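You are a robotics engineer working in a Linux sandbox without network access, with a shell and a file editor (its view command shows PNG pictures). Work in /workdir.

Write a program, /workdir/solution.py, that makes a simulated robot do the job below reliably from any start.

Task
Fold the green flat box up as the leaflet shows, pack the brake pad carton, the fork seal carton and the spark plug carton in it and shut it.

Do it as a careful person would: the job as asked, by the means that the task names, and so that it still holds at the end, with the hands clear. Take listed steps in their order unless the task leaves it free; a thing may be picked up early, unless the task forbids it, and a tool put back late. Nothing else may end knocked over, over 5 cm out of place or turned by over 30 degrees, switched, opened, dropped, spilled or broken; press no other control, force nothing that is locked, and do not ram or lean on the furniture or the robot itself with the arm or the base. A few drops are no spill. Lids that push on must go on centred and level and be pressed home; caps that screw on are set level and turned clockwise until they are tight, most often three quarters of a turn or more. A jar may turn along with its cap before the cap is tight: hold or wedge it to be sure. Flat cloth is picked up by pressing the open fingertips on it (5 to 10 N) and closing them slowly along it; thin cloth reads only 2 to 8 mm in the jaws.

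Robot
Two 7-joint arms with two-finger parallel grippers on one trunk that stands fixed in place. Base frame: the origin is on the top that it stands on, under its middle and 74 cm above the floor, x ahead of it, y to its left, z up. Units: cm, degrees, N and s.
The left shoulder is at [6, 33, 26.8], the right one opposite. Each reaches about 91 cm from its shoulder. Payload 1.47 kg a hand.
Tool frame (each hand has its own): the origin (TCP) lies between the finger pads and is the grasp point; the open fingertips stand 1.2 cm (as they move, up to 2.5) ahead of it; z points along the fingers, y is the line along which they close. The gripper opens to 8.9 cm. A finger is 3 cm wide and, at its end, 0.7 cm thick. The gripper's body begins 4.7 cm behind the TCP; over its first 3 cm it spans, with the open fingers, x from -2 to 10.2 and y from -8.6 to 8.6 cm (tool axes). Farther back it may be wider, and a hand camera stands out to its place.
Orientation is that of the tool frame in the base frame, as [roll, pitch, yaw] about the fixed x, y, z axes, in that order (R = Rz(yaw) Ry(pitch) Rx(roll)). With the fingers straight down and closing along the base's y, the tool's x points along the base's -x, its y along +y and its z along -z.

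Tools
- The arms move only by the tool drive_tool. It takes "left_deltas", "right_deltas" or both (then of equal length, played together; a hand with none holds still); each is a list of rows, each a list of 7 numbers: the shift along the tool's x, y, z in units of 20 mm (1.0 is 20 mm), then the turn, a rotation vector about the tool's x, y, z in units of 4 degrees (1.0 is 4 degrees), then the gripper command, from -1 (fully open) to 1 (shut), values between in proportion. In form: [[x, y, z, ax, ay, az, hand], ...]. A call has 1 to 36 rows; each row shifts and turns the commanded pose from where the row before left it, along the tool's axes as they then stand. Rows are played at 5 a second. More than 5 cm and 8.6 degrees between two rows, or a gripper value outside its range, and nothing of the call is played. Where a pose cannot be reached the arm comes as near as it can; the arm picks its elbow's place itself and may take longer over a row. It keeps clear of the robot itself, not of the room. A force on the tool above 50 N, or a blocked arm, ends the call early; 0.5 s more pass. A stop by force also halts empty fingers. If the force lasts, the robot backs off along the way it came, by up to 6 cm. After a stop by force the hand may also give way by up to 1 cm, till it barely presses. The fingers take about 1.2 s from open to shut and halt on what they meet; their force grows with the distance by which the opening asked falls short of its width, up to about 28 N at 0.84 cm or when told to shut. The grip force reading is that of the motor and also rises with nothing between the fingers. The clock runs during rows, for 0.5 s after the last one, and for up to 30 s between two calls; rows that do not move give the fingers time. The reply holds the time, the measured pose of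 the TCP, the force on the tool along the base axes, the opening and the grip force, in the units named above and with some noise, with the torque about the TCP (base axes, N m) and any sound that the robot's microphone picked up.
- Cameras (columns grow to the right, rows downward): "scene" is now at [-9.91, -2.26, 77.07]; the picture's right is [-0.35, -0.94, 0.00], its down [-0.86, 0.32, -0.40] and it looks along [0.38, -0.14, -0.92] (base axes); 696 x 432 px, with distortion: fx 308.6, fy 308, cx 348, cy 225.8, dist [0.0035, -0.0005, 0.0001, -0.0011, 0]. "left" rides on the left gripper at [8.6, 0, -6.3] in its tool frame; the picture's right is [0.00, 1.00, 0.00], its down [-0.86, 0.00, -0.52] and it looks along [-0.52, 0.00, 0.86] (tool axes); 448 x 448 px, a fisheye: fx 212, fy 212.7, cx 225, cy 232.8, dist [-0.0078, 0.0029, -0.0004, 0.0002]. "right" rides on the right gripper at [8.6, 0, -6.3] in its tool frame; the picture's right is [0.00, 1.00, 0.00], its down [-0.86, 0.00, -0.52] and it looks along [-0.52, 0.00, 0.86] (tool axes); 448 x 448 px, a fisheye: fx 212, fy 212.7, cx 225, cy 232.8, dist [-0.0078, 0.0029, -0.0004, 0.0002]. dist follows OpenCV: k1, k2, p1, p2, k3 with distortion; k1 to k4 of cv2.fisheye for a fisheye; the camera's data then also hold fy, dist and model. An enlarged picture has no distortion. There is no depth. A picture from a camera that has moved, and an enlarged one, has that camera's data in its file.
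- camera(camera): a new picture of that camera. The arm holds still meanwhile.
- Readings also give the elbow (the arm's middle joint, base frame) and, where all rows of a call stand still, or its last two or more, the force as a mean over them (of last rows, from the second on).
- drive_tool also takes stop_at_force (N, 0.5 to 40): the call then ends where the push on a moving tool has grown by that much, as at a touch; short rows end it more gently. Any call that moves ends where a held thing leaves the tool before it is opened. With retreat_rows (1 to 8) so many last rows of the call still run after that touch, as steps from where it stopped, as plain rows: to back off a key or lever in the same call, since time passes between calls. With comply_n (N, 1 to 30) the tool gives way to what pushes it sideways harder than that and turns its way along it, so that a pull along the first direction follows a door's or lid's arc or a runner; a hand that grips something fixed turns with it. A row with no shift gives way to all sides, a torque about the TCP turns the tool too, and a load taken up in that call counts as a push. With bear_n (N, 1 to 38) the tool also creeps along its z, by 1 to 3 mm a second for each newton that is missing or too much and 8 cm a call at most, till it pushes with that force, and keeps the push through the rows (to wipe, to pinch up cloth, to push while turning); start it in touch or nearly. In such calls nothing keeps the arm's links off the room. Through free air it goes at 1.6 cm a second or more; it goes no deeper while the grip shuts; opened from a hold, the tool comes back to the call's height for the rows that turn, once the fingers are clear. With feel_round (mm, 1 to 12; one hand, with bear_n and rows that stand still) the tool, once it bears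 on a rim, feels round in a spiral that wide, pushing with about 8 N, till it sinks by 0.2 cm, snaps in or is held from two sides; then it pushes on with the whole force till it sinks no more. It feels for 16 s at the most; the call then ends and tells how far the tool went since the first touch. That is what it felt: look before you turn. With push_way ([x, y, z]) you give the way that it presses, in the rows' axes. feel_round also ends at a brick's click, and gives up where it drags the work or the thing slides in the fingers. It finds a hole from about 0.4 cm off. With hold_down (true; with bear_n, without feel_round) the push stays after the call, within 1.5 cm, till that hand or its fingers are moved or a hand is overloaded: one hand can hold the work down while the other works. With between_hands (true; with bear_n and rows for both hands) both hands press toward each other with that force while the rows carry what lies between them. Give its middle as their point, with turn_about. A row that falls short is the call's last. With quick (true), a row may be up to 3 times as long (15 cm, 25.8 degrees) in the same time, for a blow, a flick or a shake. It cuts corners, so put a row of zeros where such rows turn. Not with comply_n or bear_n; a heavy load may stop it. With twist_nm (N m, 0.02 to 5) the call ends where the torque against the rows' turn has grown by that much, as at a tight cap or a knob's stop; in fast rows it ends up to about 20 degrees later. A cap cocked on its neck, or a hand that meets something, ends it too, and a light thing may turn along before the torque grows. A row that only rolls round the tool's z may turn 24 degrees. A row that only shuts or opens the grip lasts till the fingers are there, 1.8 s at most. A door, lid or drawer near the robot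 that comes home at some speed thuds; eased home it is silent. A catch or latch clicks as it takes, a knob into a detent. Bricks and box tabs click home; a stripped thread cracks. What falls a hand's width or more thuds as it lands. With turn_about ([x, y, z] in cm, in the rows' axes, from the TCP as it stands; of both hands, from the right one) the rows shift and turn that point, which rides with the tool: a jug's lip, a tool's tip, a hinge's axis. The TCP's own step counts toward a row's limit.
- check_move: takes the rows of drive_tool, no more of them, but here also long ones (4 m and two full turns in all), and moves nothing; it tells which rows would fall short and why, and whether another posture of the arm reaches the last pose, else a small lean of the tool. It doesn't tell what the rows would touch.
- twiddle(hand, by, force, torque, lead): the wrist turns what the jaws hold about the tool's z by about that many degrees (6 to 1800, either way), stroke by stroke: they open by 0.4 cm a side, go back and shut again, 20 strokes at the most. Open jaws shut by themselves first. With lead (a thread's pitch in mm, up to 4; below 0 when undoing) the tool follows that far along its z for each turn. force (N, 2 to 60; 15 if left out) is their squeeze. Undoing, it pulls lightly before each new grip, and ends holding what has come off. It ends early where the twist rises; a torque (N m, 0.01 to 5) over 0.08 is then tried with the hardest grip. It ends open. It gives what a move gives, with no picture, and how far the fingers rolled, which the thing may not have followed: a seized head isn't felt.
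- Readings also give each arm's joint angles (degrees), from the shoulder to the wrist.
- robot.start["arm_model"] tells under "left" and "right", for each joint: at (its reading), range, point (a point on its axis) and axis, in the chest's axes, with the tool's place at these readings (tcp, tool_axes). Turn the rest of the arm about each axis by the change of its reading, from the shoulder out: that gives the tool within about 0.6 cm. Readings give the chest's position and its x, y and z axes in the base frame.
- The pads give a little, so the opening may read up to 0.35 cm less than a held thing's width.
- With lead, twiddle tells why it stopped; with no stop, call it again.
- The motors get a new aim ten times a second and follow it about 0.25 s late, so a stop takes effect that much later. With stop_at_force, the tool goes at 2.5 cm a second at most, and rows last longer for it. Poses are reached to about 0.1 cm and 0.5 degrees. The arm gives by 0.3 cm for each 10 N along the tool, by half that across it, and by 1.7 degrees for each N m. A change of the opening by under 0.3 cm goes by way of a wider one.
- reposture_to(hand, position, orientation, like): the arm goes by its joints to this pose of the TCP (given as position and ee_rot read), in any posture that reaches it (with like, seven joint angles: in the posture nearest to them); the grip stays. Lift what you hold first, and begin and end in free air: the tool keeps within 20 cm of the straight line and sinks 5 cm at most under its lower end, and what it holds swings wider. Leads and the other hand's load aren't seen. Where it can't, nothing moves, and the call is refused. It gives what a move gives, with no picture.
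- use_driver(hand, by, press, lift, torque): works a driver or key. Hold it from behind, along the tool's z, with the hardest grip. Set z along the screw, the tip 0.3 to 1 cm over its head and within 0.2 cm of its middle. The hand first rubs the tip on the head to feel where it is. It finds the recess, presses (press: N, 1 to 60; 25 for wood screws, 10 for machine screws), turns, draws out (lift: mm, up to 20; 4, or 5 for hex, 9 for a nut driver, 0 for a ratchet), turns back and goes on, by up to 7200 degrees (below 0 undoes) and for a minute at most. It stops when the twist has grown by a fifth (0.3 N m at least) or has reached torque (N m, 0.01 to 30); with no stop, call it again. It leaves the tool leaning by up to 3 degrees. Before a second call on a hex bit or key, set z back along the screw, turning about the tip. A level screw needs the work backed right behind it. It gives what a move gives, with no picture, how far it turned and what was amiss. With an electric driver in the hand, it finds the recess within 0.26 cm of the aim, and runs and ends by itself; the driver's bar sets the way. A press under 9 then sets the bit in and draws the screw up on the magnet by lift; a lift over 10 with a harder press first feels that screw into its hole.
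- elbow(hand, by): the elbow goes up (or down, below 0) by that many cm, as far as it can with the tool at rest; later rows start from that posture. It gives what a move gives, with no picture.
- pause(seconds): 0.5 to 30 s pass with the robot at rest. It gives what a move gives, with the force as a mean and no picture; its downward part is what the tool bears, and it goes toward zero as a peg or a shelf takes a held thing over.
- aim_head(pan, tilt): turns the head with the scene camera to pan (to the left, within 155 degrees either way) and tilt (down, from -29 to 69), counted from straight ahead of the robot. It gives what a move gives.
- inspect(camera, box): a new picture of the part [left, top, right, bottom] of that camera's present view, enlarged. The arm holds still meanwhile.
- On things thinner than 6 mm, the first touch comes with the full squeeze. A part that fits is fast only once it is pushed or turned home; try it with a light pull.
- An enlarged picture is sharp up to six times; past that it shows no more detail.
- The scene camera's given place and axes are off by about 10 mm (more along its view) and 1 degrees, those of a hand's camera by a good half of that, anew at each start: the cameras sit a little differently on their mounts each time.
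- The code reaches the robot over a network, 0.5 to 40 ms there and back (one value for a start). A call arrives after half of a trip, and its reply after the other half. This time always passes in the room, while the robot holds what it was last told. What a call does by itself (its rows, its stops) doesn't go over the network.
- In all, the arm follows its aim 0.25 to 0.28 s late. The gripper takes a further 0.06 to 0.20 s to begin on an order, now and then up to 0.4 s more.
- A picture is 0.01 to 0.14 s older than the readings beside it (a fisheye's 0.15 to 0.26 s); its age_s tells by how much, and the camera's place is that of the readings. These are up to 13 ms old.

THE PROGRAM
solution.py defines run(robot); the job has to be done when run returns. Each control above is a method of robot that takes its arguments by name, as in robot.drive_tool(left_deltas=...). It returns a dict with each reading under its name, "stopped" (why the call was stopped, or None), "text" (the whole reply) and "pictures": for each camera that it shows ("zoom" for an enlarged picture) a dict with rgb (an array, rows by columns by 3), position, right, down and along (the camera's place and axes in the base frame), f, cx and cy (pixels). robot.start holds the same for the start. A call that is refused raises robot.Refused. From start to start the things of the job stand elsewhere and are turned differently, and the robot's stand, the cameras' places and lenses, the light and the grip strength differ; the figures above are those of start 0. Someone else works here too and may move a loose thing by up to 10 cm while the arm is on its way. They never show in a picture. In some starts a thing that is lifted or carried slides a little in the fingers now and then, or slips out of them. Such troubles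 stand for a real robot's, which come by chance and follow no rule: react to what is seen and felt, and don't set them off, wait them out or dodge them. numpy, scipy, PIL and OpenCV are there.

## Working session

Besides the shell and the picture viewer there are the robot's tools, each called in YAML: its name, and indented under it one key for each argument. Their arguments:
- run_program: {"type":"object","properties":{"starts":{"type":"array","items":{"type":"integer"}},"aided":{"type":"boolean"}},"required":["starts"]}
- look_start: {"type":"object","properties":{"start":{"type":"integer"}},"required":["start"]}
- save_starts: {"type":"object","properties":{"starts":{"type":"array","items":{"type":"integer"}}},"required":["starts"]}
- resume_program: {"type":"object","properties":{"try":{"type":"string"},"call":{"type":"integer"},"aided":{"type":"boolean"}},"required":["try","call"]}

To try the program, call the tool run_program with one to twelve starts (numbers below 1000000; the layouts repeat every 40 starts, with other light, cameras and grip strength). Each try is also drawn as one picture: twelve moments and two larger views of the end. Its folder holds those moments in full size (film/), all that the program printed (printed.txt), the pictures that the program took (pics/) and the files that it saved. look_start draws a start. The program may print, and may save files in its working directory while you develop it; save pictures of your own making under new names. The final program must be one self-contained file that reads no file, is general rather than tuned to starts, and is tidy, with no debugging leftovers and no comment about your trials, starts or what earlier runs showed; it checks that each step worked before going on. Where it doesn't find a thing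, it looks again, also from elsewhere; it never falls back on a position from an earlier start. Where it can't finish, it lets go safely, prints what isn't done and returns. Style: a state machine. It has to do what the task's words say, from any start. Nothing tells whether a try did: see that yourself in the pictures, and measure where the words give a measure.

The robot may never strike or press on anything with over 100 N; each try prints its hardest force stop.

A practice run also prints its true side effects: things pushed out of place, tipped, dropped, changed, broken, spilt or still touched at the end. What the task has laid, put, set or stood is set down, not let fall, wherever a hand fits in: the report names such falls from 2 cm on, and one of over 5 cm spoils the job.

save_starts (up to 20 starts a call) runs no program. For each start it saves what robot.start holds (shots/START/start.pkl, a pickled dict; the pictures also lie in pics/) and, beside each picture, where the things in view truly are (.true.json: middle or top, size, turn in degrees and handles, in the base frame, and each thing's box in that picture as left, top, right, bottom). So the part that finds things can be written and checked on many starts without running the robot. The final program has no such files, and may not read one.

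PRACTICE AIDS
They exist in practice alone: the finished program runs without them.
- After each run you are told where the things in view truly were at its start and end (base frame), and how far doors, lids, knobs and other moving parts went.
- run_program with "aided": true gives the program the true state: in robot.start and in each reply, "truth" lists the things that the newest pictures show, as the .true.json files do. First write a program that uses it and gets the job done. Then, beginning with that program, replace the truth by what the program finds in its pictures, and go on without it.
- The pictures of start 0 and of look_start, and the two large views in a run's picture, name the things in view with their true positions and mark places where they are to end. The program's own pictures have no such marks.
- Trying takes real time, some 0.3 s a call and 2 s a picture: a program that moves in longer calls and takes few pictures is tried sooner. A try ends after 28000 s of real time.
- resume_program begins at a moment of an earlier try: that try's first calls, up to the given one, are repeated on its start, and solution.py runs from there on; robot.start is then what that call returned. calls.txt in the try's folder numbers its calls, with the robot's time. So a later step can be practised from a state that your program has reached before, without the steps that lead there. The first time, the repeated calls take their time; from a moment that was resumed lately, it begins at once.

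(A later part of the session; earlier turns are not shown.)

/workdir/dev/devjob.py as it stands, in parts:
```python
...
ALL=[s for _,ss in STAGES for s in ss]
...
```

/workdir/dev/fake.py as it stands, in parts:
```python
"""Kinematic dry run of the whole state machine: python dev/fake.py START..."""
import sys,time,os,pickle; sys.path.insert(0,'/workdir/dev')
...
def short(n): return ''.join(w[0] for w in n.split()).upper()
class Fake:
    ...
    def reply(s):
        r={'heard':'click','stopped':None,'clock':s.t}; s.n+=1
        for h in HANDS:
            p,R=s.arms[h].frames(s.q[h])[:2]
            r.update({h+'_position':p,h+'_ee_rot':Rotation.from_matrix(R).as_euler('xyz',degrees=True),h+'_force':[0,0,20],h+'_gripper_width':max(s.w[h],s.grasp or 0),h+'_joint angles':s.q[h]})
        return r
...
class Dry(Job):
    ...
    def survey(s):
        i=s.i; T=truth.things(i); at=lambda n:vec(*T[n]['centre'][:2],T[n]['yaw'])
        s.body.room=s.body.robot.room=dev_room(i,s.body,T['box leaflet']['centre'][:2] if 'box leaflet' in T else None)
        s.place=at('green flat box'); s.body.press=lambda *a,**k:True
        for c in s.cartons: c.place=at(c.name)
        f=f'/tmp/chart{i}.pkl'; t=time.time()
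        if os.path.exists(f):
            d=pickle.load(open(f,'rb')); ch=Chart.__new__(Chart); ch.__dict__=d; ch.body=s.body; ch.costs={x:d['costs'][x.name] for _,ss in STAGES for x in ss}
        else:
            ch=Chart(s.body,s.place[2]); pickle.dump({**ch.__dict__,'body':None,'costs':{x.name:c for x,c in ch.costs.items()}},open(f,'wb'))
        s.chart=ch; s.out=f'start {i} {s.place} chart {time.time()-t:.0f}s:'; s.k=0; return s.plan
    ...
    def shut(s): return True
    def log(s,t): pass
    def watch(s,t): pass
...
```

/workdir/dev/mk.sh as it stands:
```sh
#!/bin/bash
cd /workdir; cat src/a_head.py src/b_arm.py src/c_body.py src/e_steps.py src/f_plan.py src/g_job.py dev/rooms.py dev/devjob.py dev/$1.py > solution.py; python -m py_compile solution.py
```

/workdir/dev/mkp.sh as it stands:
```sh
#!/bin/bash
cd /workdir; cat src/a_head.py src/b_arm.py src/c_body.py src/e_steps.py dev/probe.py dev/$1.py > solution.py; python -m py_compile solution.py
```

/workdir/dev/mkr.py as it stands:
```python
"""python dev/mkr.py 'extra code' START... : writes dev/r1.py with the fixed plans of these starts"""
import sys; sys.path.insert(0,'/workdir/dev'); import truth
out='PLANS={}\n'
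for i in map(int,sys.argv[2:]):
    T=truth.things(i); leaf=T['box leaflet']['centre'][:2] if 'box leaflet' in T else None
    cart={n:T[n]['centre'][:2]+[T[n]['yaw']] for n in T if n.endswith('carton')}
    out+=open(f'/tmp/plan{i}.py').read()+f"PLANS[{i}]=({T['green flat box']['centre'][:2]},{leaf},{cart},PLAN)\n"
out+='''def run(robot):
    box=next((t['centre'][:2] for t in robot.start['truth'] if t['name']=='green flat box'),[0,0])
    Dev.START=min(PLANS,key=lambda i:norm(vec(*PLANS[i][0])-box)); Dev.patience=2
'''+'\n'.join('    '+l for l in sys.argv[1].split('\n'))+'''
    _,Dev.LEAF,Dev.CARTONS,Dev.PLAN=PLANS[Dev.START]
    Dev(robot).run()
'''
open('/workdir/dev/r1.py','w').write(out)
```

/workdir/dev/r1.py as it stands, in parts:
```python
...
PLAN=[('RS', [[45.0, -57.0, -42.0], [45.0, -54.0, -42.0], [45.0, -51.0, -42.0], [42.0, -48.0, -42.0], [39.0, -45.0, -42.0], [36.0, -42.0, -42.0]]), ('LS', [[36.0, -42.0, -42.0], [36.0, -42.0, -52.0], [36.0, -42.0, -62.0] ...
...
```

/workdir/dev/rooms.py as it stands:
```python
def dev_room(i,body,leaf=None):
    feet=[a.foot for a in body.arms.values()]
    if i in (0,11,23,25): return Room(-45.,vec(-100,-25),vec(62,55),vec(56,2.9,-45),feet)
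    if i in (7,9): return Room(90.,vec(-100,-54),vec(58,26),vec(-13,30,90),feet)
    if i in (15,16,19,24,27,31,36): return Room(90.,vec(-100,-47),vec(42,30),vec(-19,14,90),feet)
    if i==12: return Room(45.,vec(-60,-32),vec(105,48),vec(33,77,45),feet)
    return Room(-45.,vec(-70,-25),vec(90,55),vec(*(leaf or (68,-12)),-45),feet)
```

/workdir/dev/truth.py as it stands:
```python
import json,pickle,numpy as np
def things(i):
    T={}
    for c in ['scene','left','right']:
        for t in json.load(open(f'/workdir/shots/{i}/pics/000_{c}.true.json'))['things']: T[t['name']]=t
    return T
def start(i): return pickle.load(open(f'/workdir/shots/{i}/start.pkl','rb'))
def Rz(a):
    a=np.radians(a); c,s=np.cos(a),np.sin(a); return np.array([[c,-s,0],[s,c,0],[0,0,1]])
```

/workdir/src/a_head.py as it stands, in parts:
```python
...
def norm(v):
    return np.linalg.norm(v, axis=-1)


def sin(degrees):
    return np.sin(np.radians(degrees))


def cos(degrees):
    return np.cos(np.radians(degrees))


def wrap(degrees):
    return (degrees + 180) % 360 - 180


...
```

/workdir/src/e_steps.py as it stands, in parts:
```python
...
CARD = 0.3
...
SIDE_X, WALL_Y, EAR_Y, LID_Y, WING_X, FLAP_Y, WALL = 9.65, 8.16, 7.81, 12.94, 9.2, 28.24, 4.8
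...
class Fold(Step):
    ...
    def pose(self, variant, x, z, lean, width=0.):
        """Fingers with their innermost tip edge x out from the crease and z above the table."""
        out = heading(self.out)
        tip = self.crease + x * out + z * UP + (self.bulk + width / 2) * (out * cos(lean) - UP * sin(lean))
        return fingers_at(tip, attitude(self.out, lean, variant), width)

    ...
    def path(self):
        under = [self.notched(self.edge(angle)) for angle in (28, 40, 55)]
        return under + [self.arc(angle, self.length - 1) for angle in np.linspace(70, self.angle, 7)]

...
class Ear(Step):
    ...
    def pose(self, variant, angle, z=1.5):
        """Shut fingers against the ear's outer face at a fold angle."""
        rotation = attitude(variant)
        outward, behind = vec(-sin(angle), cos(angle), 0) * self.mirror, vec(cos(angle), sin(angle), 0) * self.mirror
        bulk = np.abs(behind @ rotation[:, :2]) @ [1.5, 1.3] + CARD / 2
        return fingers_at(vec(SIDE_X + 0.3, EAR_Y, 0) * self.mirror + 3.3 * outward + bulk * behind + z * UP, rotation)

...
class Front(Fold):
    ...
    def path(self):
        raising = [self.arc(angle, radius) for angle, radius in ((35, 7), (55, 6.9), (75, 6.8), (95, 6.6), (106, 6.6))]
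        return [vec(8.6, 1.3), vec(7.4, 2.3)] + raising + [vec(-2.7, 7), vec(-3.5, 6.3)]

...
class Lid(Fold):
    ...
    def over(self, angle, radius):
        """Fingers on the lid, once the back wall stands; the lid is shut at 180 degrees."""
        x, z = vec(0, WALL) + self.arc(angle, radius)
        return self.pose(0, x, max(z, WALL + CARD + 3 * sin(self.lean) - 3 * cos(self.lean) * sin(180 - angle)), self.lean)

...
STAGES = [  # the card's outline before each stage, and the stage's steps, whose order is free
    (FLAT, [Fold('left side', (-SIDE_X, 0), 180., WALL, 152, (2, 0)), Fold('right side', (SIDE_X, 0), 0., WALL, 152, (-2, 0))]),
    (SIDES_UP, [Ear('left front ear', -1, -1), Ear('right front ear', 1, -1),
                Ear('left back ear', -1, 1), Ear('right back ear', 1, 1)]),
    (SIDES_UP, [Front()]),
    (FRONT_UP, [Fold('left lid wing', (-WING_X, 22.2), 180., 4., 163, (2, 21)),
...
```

```bash
cd /workdir; python - <<'E'
def sub(f,a,b,n=1):
    s=open(f).read(); assert s.count(a)>=1,(f,a); open(f,'w').write(s.replace(a,b,n))
sub('src/e_steps.py',"""        return self.pose(0, x, max(z, WALL + CARD + 3 * sin(self.lean) - 3 * cos(self.lean) * sin(180 - angle)), self.lean)""",
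"""        heel = 3 * max(0, sin(self.lean) - cos(self.lean) * sin(angle))     # on a level lid, the tips' other edge touches first
        return self.pose(0, x, z + heel, self.lean)""")
sub('dev/fake.py',"""        if os.path.exists(f):
""","""        if os.environ.get('FIX'):
            exec(open(f'/tmp/plan{i}.py').read(),globals()); ALL=[x for _,ss in STAGES for x in ss]
            class Fixed:
                def plan(_,done,place):
                    out=[]
                    for n,way in PLAN:
                        x=next(x for x in ALL if short(x.name)==n)
                        if x in done: continue
                        way=np.array(way,float)
                        if not out and norm(way[-1,:2]-place[:2])<2.5 and abs(wrap(way[-1,2]-place[2]))<6: way=way[-1:]
                        out.append((x,way))
                    return out
            ch=Fixed()
        elif os.path.exists(f):
""")
sub('dev/fake.py',"def log(s,t): pass","def log(s,*t): pass")
sub('dev/fake.py',"r={'heard':'click'","r={'heard':'click'")
sub('dev/fake.py',"max(s.w[h],s.grasp or 0)","max(s.w[h],s.grasp or 0)")
E
export OMP_NUM_THREADS=1 OPENBLAS_NUM_THREADS=1; FIX=1 python dev/fake.py 8 33
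```

```text
start 8 [ 45. -57. -42.] chart 0s: f[45.  3.] s[21.  9.] b[39. 18.] ->[ 36. -42. -42.]. RS. ->[ 36. -42. -82.] LS. RFE. RBE. ->[  36.  -21. -132.] LBE. LFE. FW. RLW. ->[  39.  -21. -182.] LLW. LF C L. | done 12 robot 601s calls 268 cpu 23s []
start 33 [ 48. -65. -75.] chart 0s: f[36. 12.] s[18.  9.] b[33. 27.] ->[ 36. -42. -75.]. LS. RS. RFE RBE ->[  36.  -18. -135.] LFE. LBE. FW. RLW. ->[  39.  -18. -185.] LLW. LF C L. | done 12 robot 574s calls 255 cpu 18s []
```

```bash
cd /workdir; rm -rf /tmp/ticket_*; python dev/mkr.py "Dev.patience=2; Dev.MAXTIME=2700
k=ticket('a'); next(x for x in ALL if x.name=='lid flap').angle=[112,104,120,112,104,120][k]
Dev.squeezes=[(0.5,0),(0.5,0),(0.7,0),(0.7,0),(0.3,0),(0.3,0)][k]; print('ticket',k)" 8 33; dev/mk.sh r1
```

```text
(no output)
```

run_program:
  starts: [48,88,128,168,33,73]
  aided: true

```text
start 48: the program ran to its end; ended at 548 s after 376 calls; force stops 2, the hardest at 50 N; side effects: none; picture: runs/056_start48/film.png
truly, at the start (base frame, cm): green flat box middle [45.3, -57.2, 0.2], turned -42.0 degrees; brake pad carton middle [38.1, -23.2, 1.1], turned 88.0 degrees; green flat box inside top [45.4, -57.1, 0.3], turned -42.0 degrees; fork seal carton middle [49.4, -25.4, 1.0], turned -25.0 degrees; spark plug carton middle [31.3, -40.5, 1.2], turned 74.0 degrees; green flat box left back ear middle [43.4, -41.3, 0.2], turned to 0.0 degrees (shut 90.0, open 0.0); green flat box left side middle [36.4, -49.1, 0.2], turned to 0.0 degrees (shut 90.0, open 0.0); green flat box left lid wing middle [51.1, -34.3, 0.2], turned to 0.0 degrees (shut 90.0, open 0.0); green flat box back wall middle [52.4, -49.4, 0.2], turned to -0.0 degrees (shut 90.0, open 0.0); green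 flat box left front ear middle [29.2, -57.1, 0.2], turned to -0.0 degrees (shut 90.0, open 0.0); green flat box lid middle [59.1, -41.9, 0.2], turned to 0.0 degrees (shut 90.0, open 0.0); green flat box front wall middle [38.2, -65.1, 0.2], turned to -0.0 degrees (shut 90.0, open 0.0); green flat box wall top middle [36.4, -67.1, 0.2], turned to -0.0 degrees (shut 90.0, open 0.0); green flat box lid flap middle [65.6, -34.8, 0.2], turned to 0.0 degrees (shut 90.0, open 0.0); box leaflet middle [75.3, -17.6, 13.3], turned -45.0 degrees; green flat box inner wall middle [34.6, -69.1, 0.2], turned to 0.0 degrees (shut 90.0, open 0.0)
truly, at the end (base frame, cm): green flat box middle [36.6, -21.1, 0.2], turned -132.0 degrees; brake pad carton middle [38.8, 18.0, 1.1], turned 88.0 degrees; green flat box inside top [36.8, -21.2, 0.3], turned -132.0 degrees; fork seal carton middle [45.1, 3.1, 1.0], turned -25.0 degrees; spark plug carton middle [20.8, 9.0, 1.2], turned 74.0 degrees; green flat box left back ear middle [47.7, -21.0, 3.0], turned to 84.5 degrees (shut 90.0, open 0.0); green flat box right front ear middle [25.8, -20.9, 2.9], turned to 82.2 degrees (shut 90.0, open 0.0); green flat box left front ear middle [35.4, -10.2, 3.1], turned to 81.8 degrees (shut 90.0, open 0.0); green flat box front wall middle [28.8, -14.1, 0.6], turned to 11.3 degrees (shut 90.0, open 0.0); green flat box inner wall middle [26.0, -11.5, 3.8], turned to 0.2 degrees (shut 90.0, open 0.0); green flat box left side middle [43.4, -13.6, 2.5], turned to 78.3 degrees (shut 90.0, open 0.0); green flat box wall top middle [27.0, -12.4, 1.4], turned to 49.6 degrees (shut 90.0, open 0.0); green flat box right back ear middle [37.8, -32.1, 2.9], turned to 82.1 degrees (shut 90.0, open 0.0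); green flat box back wall middle [44.5, -28.2, 0.2], turned to 0.0 degrees (shut 90.0, open 0.0); green flat box right side middle [29.9, -28.6, 2.5], turned to 81.7 degrees (shut 90.0, open 0.0); green flat box lid middle [51.9, -35.0, 0.2], turned to -0.0 degrees (shut 90.0, open 0.0)
truly, parts that move: green flat box left back ear turns from 90 (shut) to 0 (open) degrees: 0 at the start, -7.2 to 147.8 on the way, 84.5 at the end; green flat box left side turns from 90 (shut) to 0 (open) degrees: 0 at the start, 0 to 138 on the way, 78.3 at the end; green flat box left lid wing turns from 90 (shut) to 0 (open) degrees: 0 at the start, 0 to 0.1 on the way, 0.1 at the end; green flat box back wall turns from 90 (shut) to 0 (open) degrees: -0 at the start, -0 to 0.1 on the way, 0 at the end; green flat box left front ear turns from 90 (shut) to 0 (open) degrees: -0 at the start, -7.2 to 143.4 on the way, 81.8 at the end; green flat box lid turns from 90 (shut) to 0 (open) degrees: 0 at the start, -0.1 to 0 on the way, -0 at the end; green flat box front wall turns from 90 (shut) to 0 (open) degrees: -0 at the start, -0 to 21.2 on the way, 11.3 at the end; green flat box wall top turns from 90 (shut) to 0 (open) degrees: -0 at the start, -0 to 74.3 on the way, 49.6 at the end

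start 88: the program ran to its end; ended at 503 s after 359 calls; force stops 1, the hardest at 50 N; side effects: order box inner is still touched; picture: runs/056_start88/film.png
truly, at the start (base frame, cm): green flat box middle [45.3, -57.2, 0.2], turned -42.0 degrees; brake pad carton middle [38.1, -23.2, 1.1], turned 88.0 degrees; green flat box inside top [45.4, -57.1, 0.3], turned -42.0 degrees; fork seal carton middle [49.4, -25.4, 1.0], turned -25.0 degrees; spark plug carton middle [31.3, -40.5, 1.2], turned 74.0 degrees; green flat box inner wall middle [34.6, -69.1, 0.2], turned to 0.0 degrees (shut 90.0, open 0.0); green flat box left front ear middle [29.2, -57.1, 0.2], turned to -0.0 degrees (shut 90.0, open 0.0); green flat box wall top middle [36.4, -67.1, 0.2], turned to -0.0 degrees (shut 90.0, open 0.0); green flat box front wall middle [38.2, -65.1, 0.2], turned to -0.0 degrees (shut 90.0, open 0.0); green flat box left side middle [36.3, -49.1, 0.2], turned to 0.0 degrees (shut 90.0, open 0.0); green flat box right front ear middle [47.0, -73.3, 0.2], turned to -0.0 degrees (shut 90.0, open 0.0); green flat box right side middle [54.3, -65.3, 0.2], turned to 0.0 degrees (shut 90.0, open 0.0); box leaflet middle [75.3, -17.6, 13.3], turned -45.0 degrees
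truly, at the end (base frame, cm): green flat box middle [36.4, -21.7, 0.2], turned -134.0 degrees; brake pad carton middle [39.1, 18.1, 1.1], turned 88.0 degrees; green flat box inside top [36.6, -21.8, 0.3], turned -134.0 degrees; fork seal carton middle [45.0, 3.0, 1.0], turned -25.0 degrees; spark plug carton middle [21.1, 9.0, 1.2], turned -106.0 degrees; green flat box inner wall middle [28.5, -14.2, 6.5], turned to 6.9 degrees (shut 90.0, open 0.0); green flat box wall top middle [28.1, -13.7, 3.8], turned to 52.8 degrees (shut 90.0, open 0.0); green flat box front wall middle [29.3, -14.9, 1.8], turned to 44.1 degrees (shut 90.0, open 0.0); green flat box right front ear middle [25.6, -21.2, 3.0], turned to 82.5 degrees (shut 90.0, open 0.0); green flat box left front ear middle [35.5, -11.0, 2.9], turned to 84.2 degrees (shut 90.0, open 0.0); green flat box left back ear middle [47.3, -21.9, 2.9], turned to 86.4 degrees (shut 90.0, open 0.0); green flat box left side middle [43.3, -14.5, 2.5], turned to 82.0 degrees (shut 90.0, open 0.0); green flat box right back ear middle [37.3, -32.7, 2.9], turned to 82.3 degrees (shut 90.0, open 0.0); green flat box right side middle [29.5, -29.0, 2.5], turned to 81.5 degrees (shut 90.0, open 0.0); green flat box back wall middle [44.1, -29.0, 0.2], turned to 0.0 degrees (shut 90.0, open 0.0); green flat box lid middle [51.4, -35.9, 0.2], turned to -0.0 degrees (shut 90.0, open 0.0)
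truly, parts that move: green flat box inner wall turns from 90 (shut) to 0 (open) degrees: 0 at the start, -1.1 to 19.6 on the way, 6.9 at the end; green flat box left front ear turns from 90 (shut) to 0 (open) degrees: -0 at the start, -23 to 146.6 on the way, 84.2 at the end; green flat box wall top turns from 90 (shut) to 0 (open) degrees: -0 at the start, -0.1 to 99 on the way, 52.8 at the end; green flat box front wall turns from 90 (shut) to 0 (open) degrees: -0 at the start, -0 to 77.1 on the way, 44.1 at the end; green flat box left side turns from 90 (shut) to 0 (open) degrees: 0 at the start, 0 to 144.4 on the way, 82 at the end; green flat box right front ear turns from 90 (shut) to 0 (open) degrees: -0 at the start, -39.6 to 144.5 on the way, 82.5 at the end; green flat box right side turns from 90 (shut) to 0 (open) degrees: 0 at the start, 0 to 149.6 on the way, 81.5 at the end; green flat box left lid wing turns from 90 (shut) to 0 (open) degrees: 0 at the start, 0 to 0 on the way, 0 at the end

start 128: the program ran to its end; ended at 554 s after 400 calls; force stops 2, the hardest at 50 N; side effects: none; picture: runs/056_start128/film.png
truly, at the start (base frame, cm): green flat box middle [45.3, -57.2, 0.2], turned -42.0 degrees; brake pad carton middle [38.1, -23.2, 1.1], turned 88.0 degrees; green flat box inside top [45.4, -57.1, 0.3], turned -42.0 degrees; fork seal carton middle [49.4, -25.4, 1.0], turned -25.0 degrees; spark plug carton middle [31.3, -40.5, 1.2], turned 74.0 degrees; green flat box left side middle [36.3, -49.1, 0.2], turned to 0.0 degrees (shut 90.0, open 0.0); green flat box left back ear middle [43.4, -41.3, 0.2], turned to 0.0 degrees (shut 90.0, open 0.0); green flat box back wall middle [52.4, -49.4,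 0.2], turned to -0.0 degrees (shut 90.0, open 0.0); green flat box left front ear middle [29.2, -57.1, 0.2], turned to -0.0 degrees (shut 90.0, open 0.0); green flat box front wall middle [38.2, -65.1, 0.2], turned to -0.0 degrees (shut 90.0, open 0.0); green flat box left lid wing middle [51.1, -34.3, 0.2], turned to 0.0 degrees (shut 90.0, open 0.0); green flat box wall top middle [36.4, -67.1, 0.2], turned to -0.0 degrees (shut 90.0, open 0.0); green flat box lid middle [59.1, -41.9, 0.2], turned to 0.0 degrees (shut 90.0, open 0.0); green flat box inner wall middle [34.6, -69.1, 0.2], turned to 0.0 degrees (shut 90.0, open 0.0); green flat box right side middle [54.3, -65.3, 0.2], turned to 0.0 degrees (shut 90.0, open 0.0); green flat box right back ear middle [61.3, -57.5, 0.2], turned to 0.0 degrees (shut 90.0, open 0.0)
truly, at the end (base frame, cm): green flat box middle [37.1, -21.7, 0.2], turned -133.0 degrees; brake pad carton middle [39.1, 18.1, 1.1], turned 88.0 degrees; green flat box inside top [37.2, -21.9, 0.3], turned -133.0 degrees; fork seal carton middle [44.8, 3.0, 1.0], turned -25.0 degrees; spark plug carton middle [21.1, 9.3, 1.2], turned -106.0 degrees; green flat box inner wall middle [30.4, -15.6, 5.5], turned to 71.6 degrees (shut 90.0, open 0.0); green flat box wall top middle [28.8, -14.1, 4.2], turned to 33.6 degrees (shut 90.0, open 0.0); green flat box front wall middle [30.0, -15.2, 2.0], turned to 51.0 degrees (shut 90.0, open 0.0); green flat box left back ear middle [47.9, -22.0, 2.7], turned to 83.4 degrees (shut 90.0, open 0.0); green flat box left side middle [43.7, -14.5, 2.6], turned to 85.9 degrees (shut 90.0, open 0.0); green flat box right front ear middle [26.5, -21.3, 2.7], turned to 84.7 degrees (shut 90.0, open 0.0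); green flat box left front ear middle [35.8, -11.2, 2.8], turned to 85.1 degrees (shut 90.0, open 0.0); green flat box right back ear middle [38.2, -32.5, 2.7], turned to 82.6 degrees (shut 90.0, open 0.0); green flat box back wall middle [44.8, -28.9, 0.2], turned to 0.0 degrees (shut 90.0, open 0.0); green flat box right side middle [30.4, -28.9, 2.6], turned to 86.7 degrees (shut 90.0, open 0.0); green flat box lid middle [52.2, -35.7, 0.2], turned to -0.0 degrees (shut 90.0, open 0.0)
truly, parts that move: green flat box left side turns from 90 (shut) to 0 (open) degrees: 0 at the start, 0 to 145.5 on the way, 85.9 at the end; green flat box left back ear turns from 90 (shut) to 0 (open) degrees: 0 at the start, -26.1 to 147.1 on the way, 83.4 at the end; green flat box back wall turns from 90 (shut) to 0 (open) degrees: -0 at the start, -0.3 to 0.3 on the way, 0 at the end; green flat box left front ear turns from 90 (shut) to 0 (open) degrees: -0 at the start, -26.1 to 148.2 on the way, 85.1 at the end; green flat box front wall turns from 90 (shut) to 0 (open) degrees: -0 at the start, -0.1 to 90.7 on the way, 51 at the end; green flat box left lid wing turns from 90 (shut) to 0 (open) degrees: 0 at the start, 0 to 0.1 on the way, 0.1 at the end; green flat box wall top turns from 90 (shut) to 0 (open) degrees: -0 at the start, -0 to 60 on the way, 33.6 at the end; green flat box lid turns from 90 (shut) to 0 (open) degrees: 0 at the start, -0.3 to 0.2 on the way, -0 at the end

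start 168: the program ran to its end; ended at 491 s after 326 calls; force stops 0; side effects: order box inner is still touched; picture: runs/056_start168/film.png
truly, at the start (base frame, cm): green flat box middle [45.3, -57.2, 0.2], turned -42.0 degrees; brake pad carton middle [38.1, -23.2, 1.1], turned 88.0 degrees; green flat box inside top [45.4, -57.1, 0.3], turned -42.0 degrees; fork seal carton middle [49.4, -25.4, 1.0], turned -25.0 degrees; spark plug carton middle [31.3, -40.5, 1.2], turned 74.0 degrees; green flat box left side middle [36.3, -49.1, 0.2], turned to 0.0 degrees (shut 90.0, open 0.0); green flat box left front ear middle [29.2, -57.1, 0.2], turned to -0.0 degrees (shut 90.0, open 0.0); green flat box front wall middle [38.2, -65.1, 0.2], turned to -0.0 degrees (shut 90.0, open 0.0); green flat box left back ear middle [43.4, -41.3, 0.2], turned to 0.0 degrees (shut 90.0, open 0.0); green flat box wall top middle [36.4, -67.1, 0.2], turned to -0.0 degrees (shut 90.0, open 0.0); green flat box back wall middle [52.4, -49.4, 0.2], turned to -0.0 degrees (shut 90.0, open 0.0); green flat box inner wall middle [34.6, -69.1, 0.2], turned to 0.0 degrees (shut 90.0, open 0.0); box leaflet middle [75.3, -17.6, 13.3], turned -45.0 degrees; green flat box right side middle [54.3, -65.3, 0.2], turned to 0.0 degrees (shut 90.0, open 0.0); green flat box left lid wing middle [51.1, -34.3, 0.2], turned to 0.0 degrees (shut 90.0, open 0.0); green flat box right front ear middle [47.0, -73.3, 0.2], turned to -0.0 degrees (shut 90.0, open 0.0)
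truly, at the end (base frame, cm): green flat box middle [36.7, -21.1, 0.2], turned -132.0 degrees; brake pad carton middle [39.0, 18.0, 1.1], turned 88.0 degrees; green flat box inside top [36.8, -21.2, 0.3], turned -132.0 degrees; fork seal carton middle [45.0, 2.9, 1.0], turned -25.0 degrees; spark plug carton middle [21.0, 9.0, 1.2], turned -106.0 degrees; green flat box inner wall middle [29.1, -14.2, 6.8], turned to 6.0 degrees (shut 90.0, open 0.0); green flat box wall top middle [28.5, -13.7, 4.2], turned to 52.0 degrees (shut 90.0, open 0.0); green flat box front wall middle [29.5, -14.6, 2.0], turned to 51.1 degrees (shut 90.0, open 0.0); green flat box right front ear middle [25.8, -20.9, 3.0], turned to 82.6 degrees (shut 90.0, open 0.0); green flat box left front ear middle [35.4, -10.3, 3.0], turned to 83.5 degrees (shut 90.0, open 0.0); green flat box left back ear middle [47.8, -21.2, 2.9], turned to 80.4 degrees (shut 90.0, open 0.0); green flat box left side middle [43.4, -13.7, 2.5], turned to 81.3 degrees (shut 90.0, open 0.0); green flat box right back ear middle [37.9, -32.1, 2.9], turned to 80.7 degrees (shut 90.0, open 0.0); green flat box back wall middle [44.5, -28.2, 0.2], turned to -0.0 degrees (shut 90.0, open 0.0); green flat box right side middle [30.0, -28.6, 2.5], turned to 81.1 degrees (shut 90.0, open 0.0); green flat box lid middle [52.0, -34.9, 0.2], turned to 0.0 degrees (shut 90.0, open 0.0)
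truly, parts that move: green flat box left side turns from 90 (shut) to 0 (open) degrees: 0 at the start, 0 to 146.5 on the way, 81.3 at the end; green flat box left front ear turns from 90 (shut) to 0 (open) degrees: -0 at the start, -27.9 to 145.7 on the way, 83.5 at the end; green flat box front wall turns from 90 (shut) to 0 (open) degrees: -0 at the start, -0 to 89.4 on the way, 51.1 at the end; green flat box left back ear turns from 90 (shut) to 0 (open) degrees: 0 at the start, -27.9 to 141.4 on the way, 80.4 at the end; green flat box wall top turns from 90 (shut) to 0 (open) degrees: -0 at the start, -0 to 99.3 on the way, 52 at the end; green flat box back wall turns from 90 (shut) to 0 (open) degrees: -0 at the start, -0 to 0.2 on the way, -0 at the end; green flat box inner wall turns from 90 (shut) to 0 (open) degrees: 0 at the start, -1 to 17.6 on the way, 6 at the end; green flat box right side turns from 90 (shut) to 0 (open) degrees: 0 at the start, 0 to 148 on the way, 81.1 at the end

start 33: the program ran to its end; ended at 526 s after 337 calls; force stops 1, the hardest at 58 N; side effects: order box inner is still touched; picture: runs/056_start33/film.png
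truly, at the start (base frame, cm): green flat box middle [48.3, -64.9, 0.2], turned -75.0 degrees; brake pad carton middle [49.5, -15.5, 1.1], turned -108.0 degrees; green flat box inside top [48.5, -64.8, 0.3], turned -75.0 degrees; fork seal carton middle [36.7, -31.5, 1.0], turned 80.0 degrees; spark plug carton middle [36.5, -46.3, 1.2], turned 159.0 degrees; green flat box inner wall middle [32.9, -69.2, 0.2], turned to -0.0 degrees (shut 90.0, open 0.0); green flat box wall top middle [35.5, -68.4, 0.2], turned to -0.0 degrees (shut 90.0, open 0.0); green flat box front wall middle [38.1, -67.7, 0.2], turned to -0.0 degrees (shut 90.0, open 0.0); green flat box left front ear middle [34.7, -56.1, 0.2], turned to -0.0 degrees (shut 90.0, open 0.0); green flat box right front ear middle [41.2, -79.4, 0.2], turned to -0.0 degrees (shut 90.0, open 0.0); green flat box left side middle [45.1, -53.3, 0.2], turned to 0.0 degrees (shut 90.0, open 0.0); green flat box right side middle [51.5, -76.5, 0.2], turned to 0.0 degrees (shut 90.0, open 0.0)
truly, at the end (base frame, cm): green flat box middle [36.9, -18.6, 0.2], turned -136.0 degrees; brake pad carton middle [32.9, 26.8, 1.1], turned -108.0 degrees; green flat box inside top [37.1, -18.8, 0.3], turned -136.0 degrees; fork seal carton middle [35.8, 12.2, 1.0], turned 80.0 degrees; spark plug carton middle [18.4, 10.0, 1.2], turned 159.0 degrees; green flat box inner wall middle [29.2, -10.7, 6.5], turned to 7.7 degrees (shut 90.0, open 0.0); green flat box wall top middle [28.9, -10.3, 3.9], turned to 49.1 degrees (shut 90.0, open 0.0); green flat box front wall middle [30.0, -11.6, 1.8], turned to 44.2 degrees (shut 90.0, open 0.0); green flat box right front ear middle [25.9, -17.7, 3.0], turned to 79.2 degrees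 (shut 90.0, open 0.0); green flat box left front ear middle [36.4, -7.8, 3.0], turned to 82.7 degrees (shut 90.0, open 0.0); green flat box left back ear middle [48.0, -19.4, 2.9], turned to 81.5 degrees (shut 90.0, open 0.0); green flat box left side middle [44.1, -11.7, 2.5], turned to 81.3 degrees (shut 90.0, open 0.0); green flat box right back ear middle [37.4, -29.8, 3.0], turned to 79.8 degrees (shut 90.0, open 0.0); green flat box right side middle [29.7, -25.7, 2.5], turned to 79.6 degrees (shut 90.0, open 0.0); green flat box back wall middle [44.3, -26.2, 0.2], turned to 0.0 degrees (shut 90.0, open 0.0); green flat box lid middle [51.3, -33.4, 0.2], turned to -0.0 degrees (shut 90.0, open 0.0)
truly, parts that move: green flat box inner wall turns from 90 (shut) to 0 (open) degrees: -0 at the start, -1.1 to 23.5 on the way, 7.7 at the end; green flat box wall top turns from 90 (shut) to 0 (open) degrees: -0 at the start, -0.6 to 93.8 on the way, 49.1 at the end; green flat box front wall turns from 90 (shut) to 0 (open) degrees: -0 at the start, -0.1 to 76.9 on the way, 44.2 at the end; green flat box left front ear turns from 90 (shut) to 0 (open) degrees: -0 at the start, -28 to 143.8 on the way, 82.7 at the end; green flat box right front ear turns from 90 (shut) to 0 (open) degrees: -0 at the start, -50.8 to 137.2 on the way, 79.2 at the end; green flat box left side turns from 90 (shut) to 0 (open) degrees: 0 at the start, 0 to 146.8 on the way, 81.3 at the end; green flat box right side turns from 90 (shut) to 0 (open) degrees: 0 at the start, 0 to 152.5 on the way, 79.6 at the end; green flat box left back ear turns from 90 (shut) to 0 (open) degrees: 0 at the start, -28 to 143.1 on the way, 81.5 at the end

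start 73: the program ran to its end; ended at 927 s after 647 calls; force stops 0; side effects: none; picture: runs/056_start73/film.png
truly, at the start (base frame, cm): green flat box middle [48.3, -64.9, 0.2], turned -75.0 degrees; brake pad carton middle [49.5, -15.5, 1.1], turned -108.0 degrees; green flat box inside top [48.5, -64.8, 0.3], turned -75.0 degrees; fork seal carton middle [36.7, -31.5, 1.0], turned 80.0 degrees; spark plug carton middle [36.5, -46.3, 1.2], turned 159.0 degrees; green flat box left front ear middle [34.7, -56.1, 0.2], turned to -0.0 degrees (shut 90.0, open 0.0); green flat box left side middle [45.1, -53.3, 0.2], turned to 0.0 degrees (shut 90.0, open 0.0); green flat box front wall middle [38.1, -67.7, 0.2], turned to -0.0 degrees (shut 90.0, open 0.0); green flat box wall top middle [35.5, -68.4, 0.2], turned to -0.0 degrees (shut 90.0, open 0.0); green flat box inner wall middle [32.9, -69.2, 0.2], turned to -0.0 degrees (shut 90.0, open 0.0); green flat box left back ear middle [55.2, -50.5, 0.2], turned to 0.0 degrees (shut 90.0, open 0.0); green flat box back wall middle [58.5, -62.1, 0.2], turned to -0.0 degrees (shut 90.0, open 0.0); green flat box right front ear middle [41.2, -79.4, 0.2], turned to -0.0 degrees (shut 90.0, open 0.0); green flat box right side middle [51.5, -76.5, 0.2], turned to 0.0 degrees (shut 90.0, open 0.0); green flat box left lid wing middle [65.5, -48.6, 0.2], turned to 0.0 degrees (shut 90.0, open 0.0); green flat box lid middle [68.2, -59.4, 0.2], turned to 0.0 degrees (shut 90.0, open 0.0)
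truly, at the end (base frame, cm): green flat box middle [39.2, -18.3, 0.2], turned 174.0 degrees; brake pad carton middle [37.9, -15.4, 1.4], turned 175.0 degrees; green flat box inside top [39.2, -18.4, 0.3], turned 174.0 degrees; fork seal carton middle [44.2, -21.1, 1.3], turned 174.0 degrees; spark plug carton middle [36.0, -21.3, 1.5], turned 175.0 degrees; green flat box lid middle [39.1, -19.0, 4.6], turned to 94.9 degrees (shut 90.0, open 0.0); green flat box wall top middle [39.9, -10.5, 5.0], turned to 85.8 degrees (shut 90.0, open 0.0); green flat box front wall middle [40.0, -10.1, 2.6], turned to 89.4 degrees (shut 90.0, open 0.0); green flat box inner wall middle [39.9, -10.8, 2.6], turned to 93.4 degrees (shut 90.0, open 0.0); green flat box lid flap middle [39.8, -11.3, 2.3], turned to 84.8 degrees (shut 90.0, open 0.0); green flat box right lid wing middle [30.1, -17.9, 2.8], turned to 94.9 degrees (shut 90.0, open 0.0); green flat box back wall middle [38.4, -26.5, 2.6], turned to 87.6 degrees (shut 90.0, open 0.0); green flat box right side middle [29.5, -17.3, 2.6], turned to 89.7 degrees (shut 90.0, open 0.0); green flat box left side middle [48.8, -19.2, 2.6], turned to 89.7 degrees (shut 90.0, open 0.0); green flat box right back ear middle [31.5, -25.4, 2.6], turned to 89.5 degrees (shut 90.0, open 0.0); green flat box left back ear middle [45.3, -26.8, 2.6], turned to 89.6 degrees (shut 90.0, open 0.0)
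truly, parts that move: green flat box left front ear turns from 90 (shut) to 0 (open) degrees: -0 at the start, -14.2 to 145.6 on the way, 89.6 at the end; green flat box left side turns from 90 (shut) to 0 (open) degrees: 0 at the start, 0 to 141.4 on the way, 89.7 at the end; green flat box front wall turns from 90 (shut) to 0 (open) degrees: -0 at the start, -0.1 to 90.6 on the way, 89.4 at the end; green flat box wall top turns from 90 (shut) to 0 (open) degrees: -0 at the start, -0.1 to 97.8 on the way, 85.8 at the end; green flat box inner wall turns from 90 (shut) to 0 (open) degrees: -0 at the start, -1 to 108.7 on the way, 93.4 at the end; green flat box left back ear turns from 90 (shut) to 0 (open) degrees: 0 at the start, -14.2 to 142.1 on the way, 89.6 at the end; green flat box back wall turns from 90 (shut) to 0 (open) degrees: -0 at the start, -0.3 to 90.5 on the way, 87.6 at the end; green flat box right front ear turns from 90 (shut) to 0 (open) degrees: -0 at the start, -39.7 to 143.1 on the way, 89.6 at the end
```

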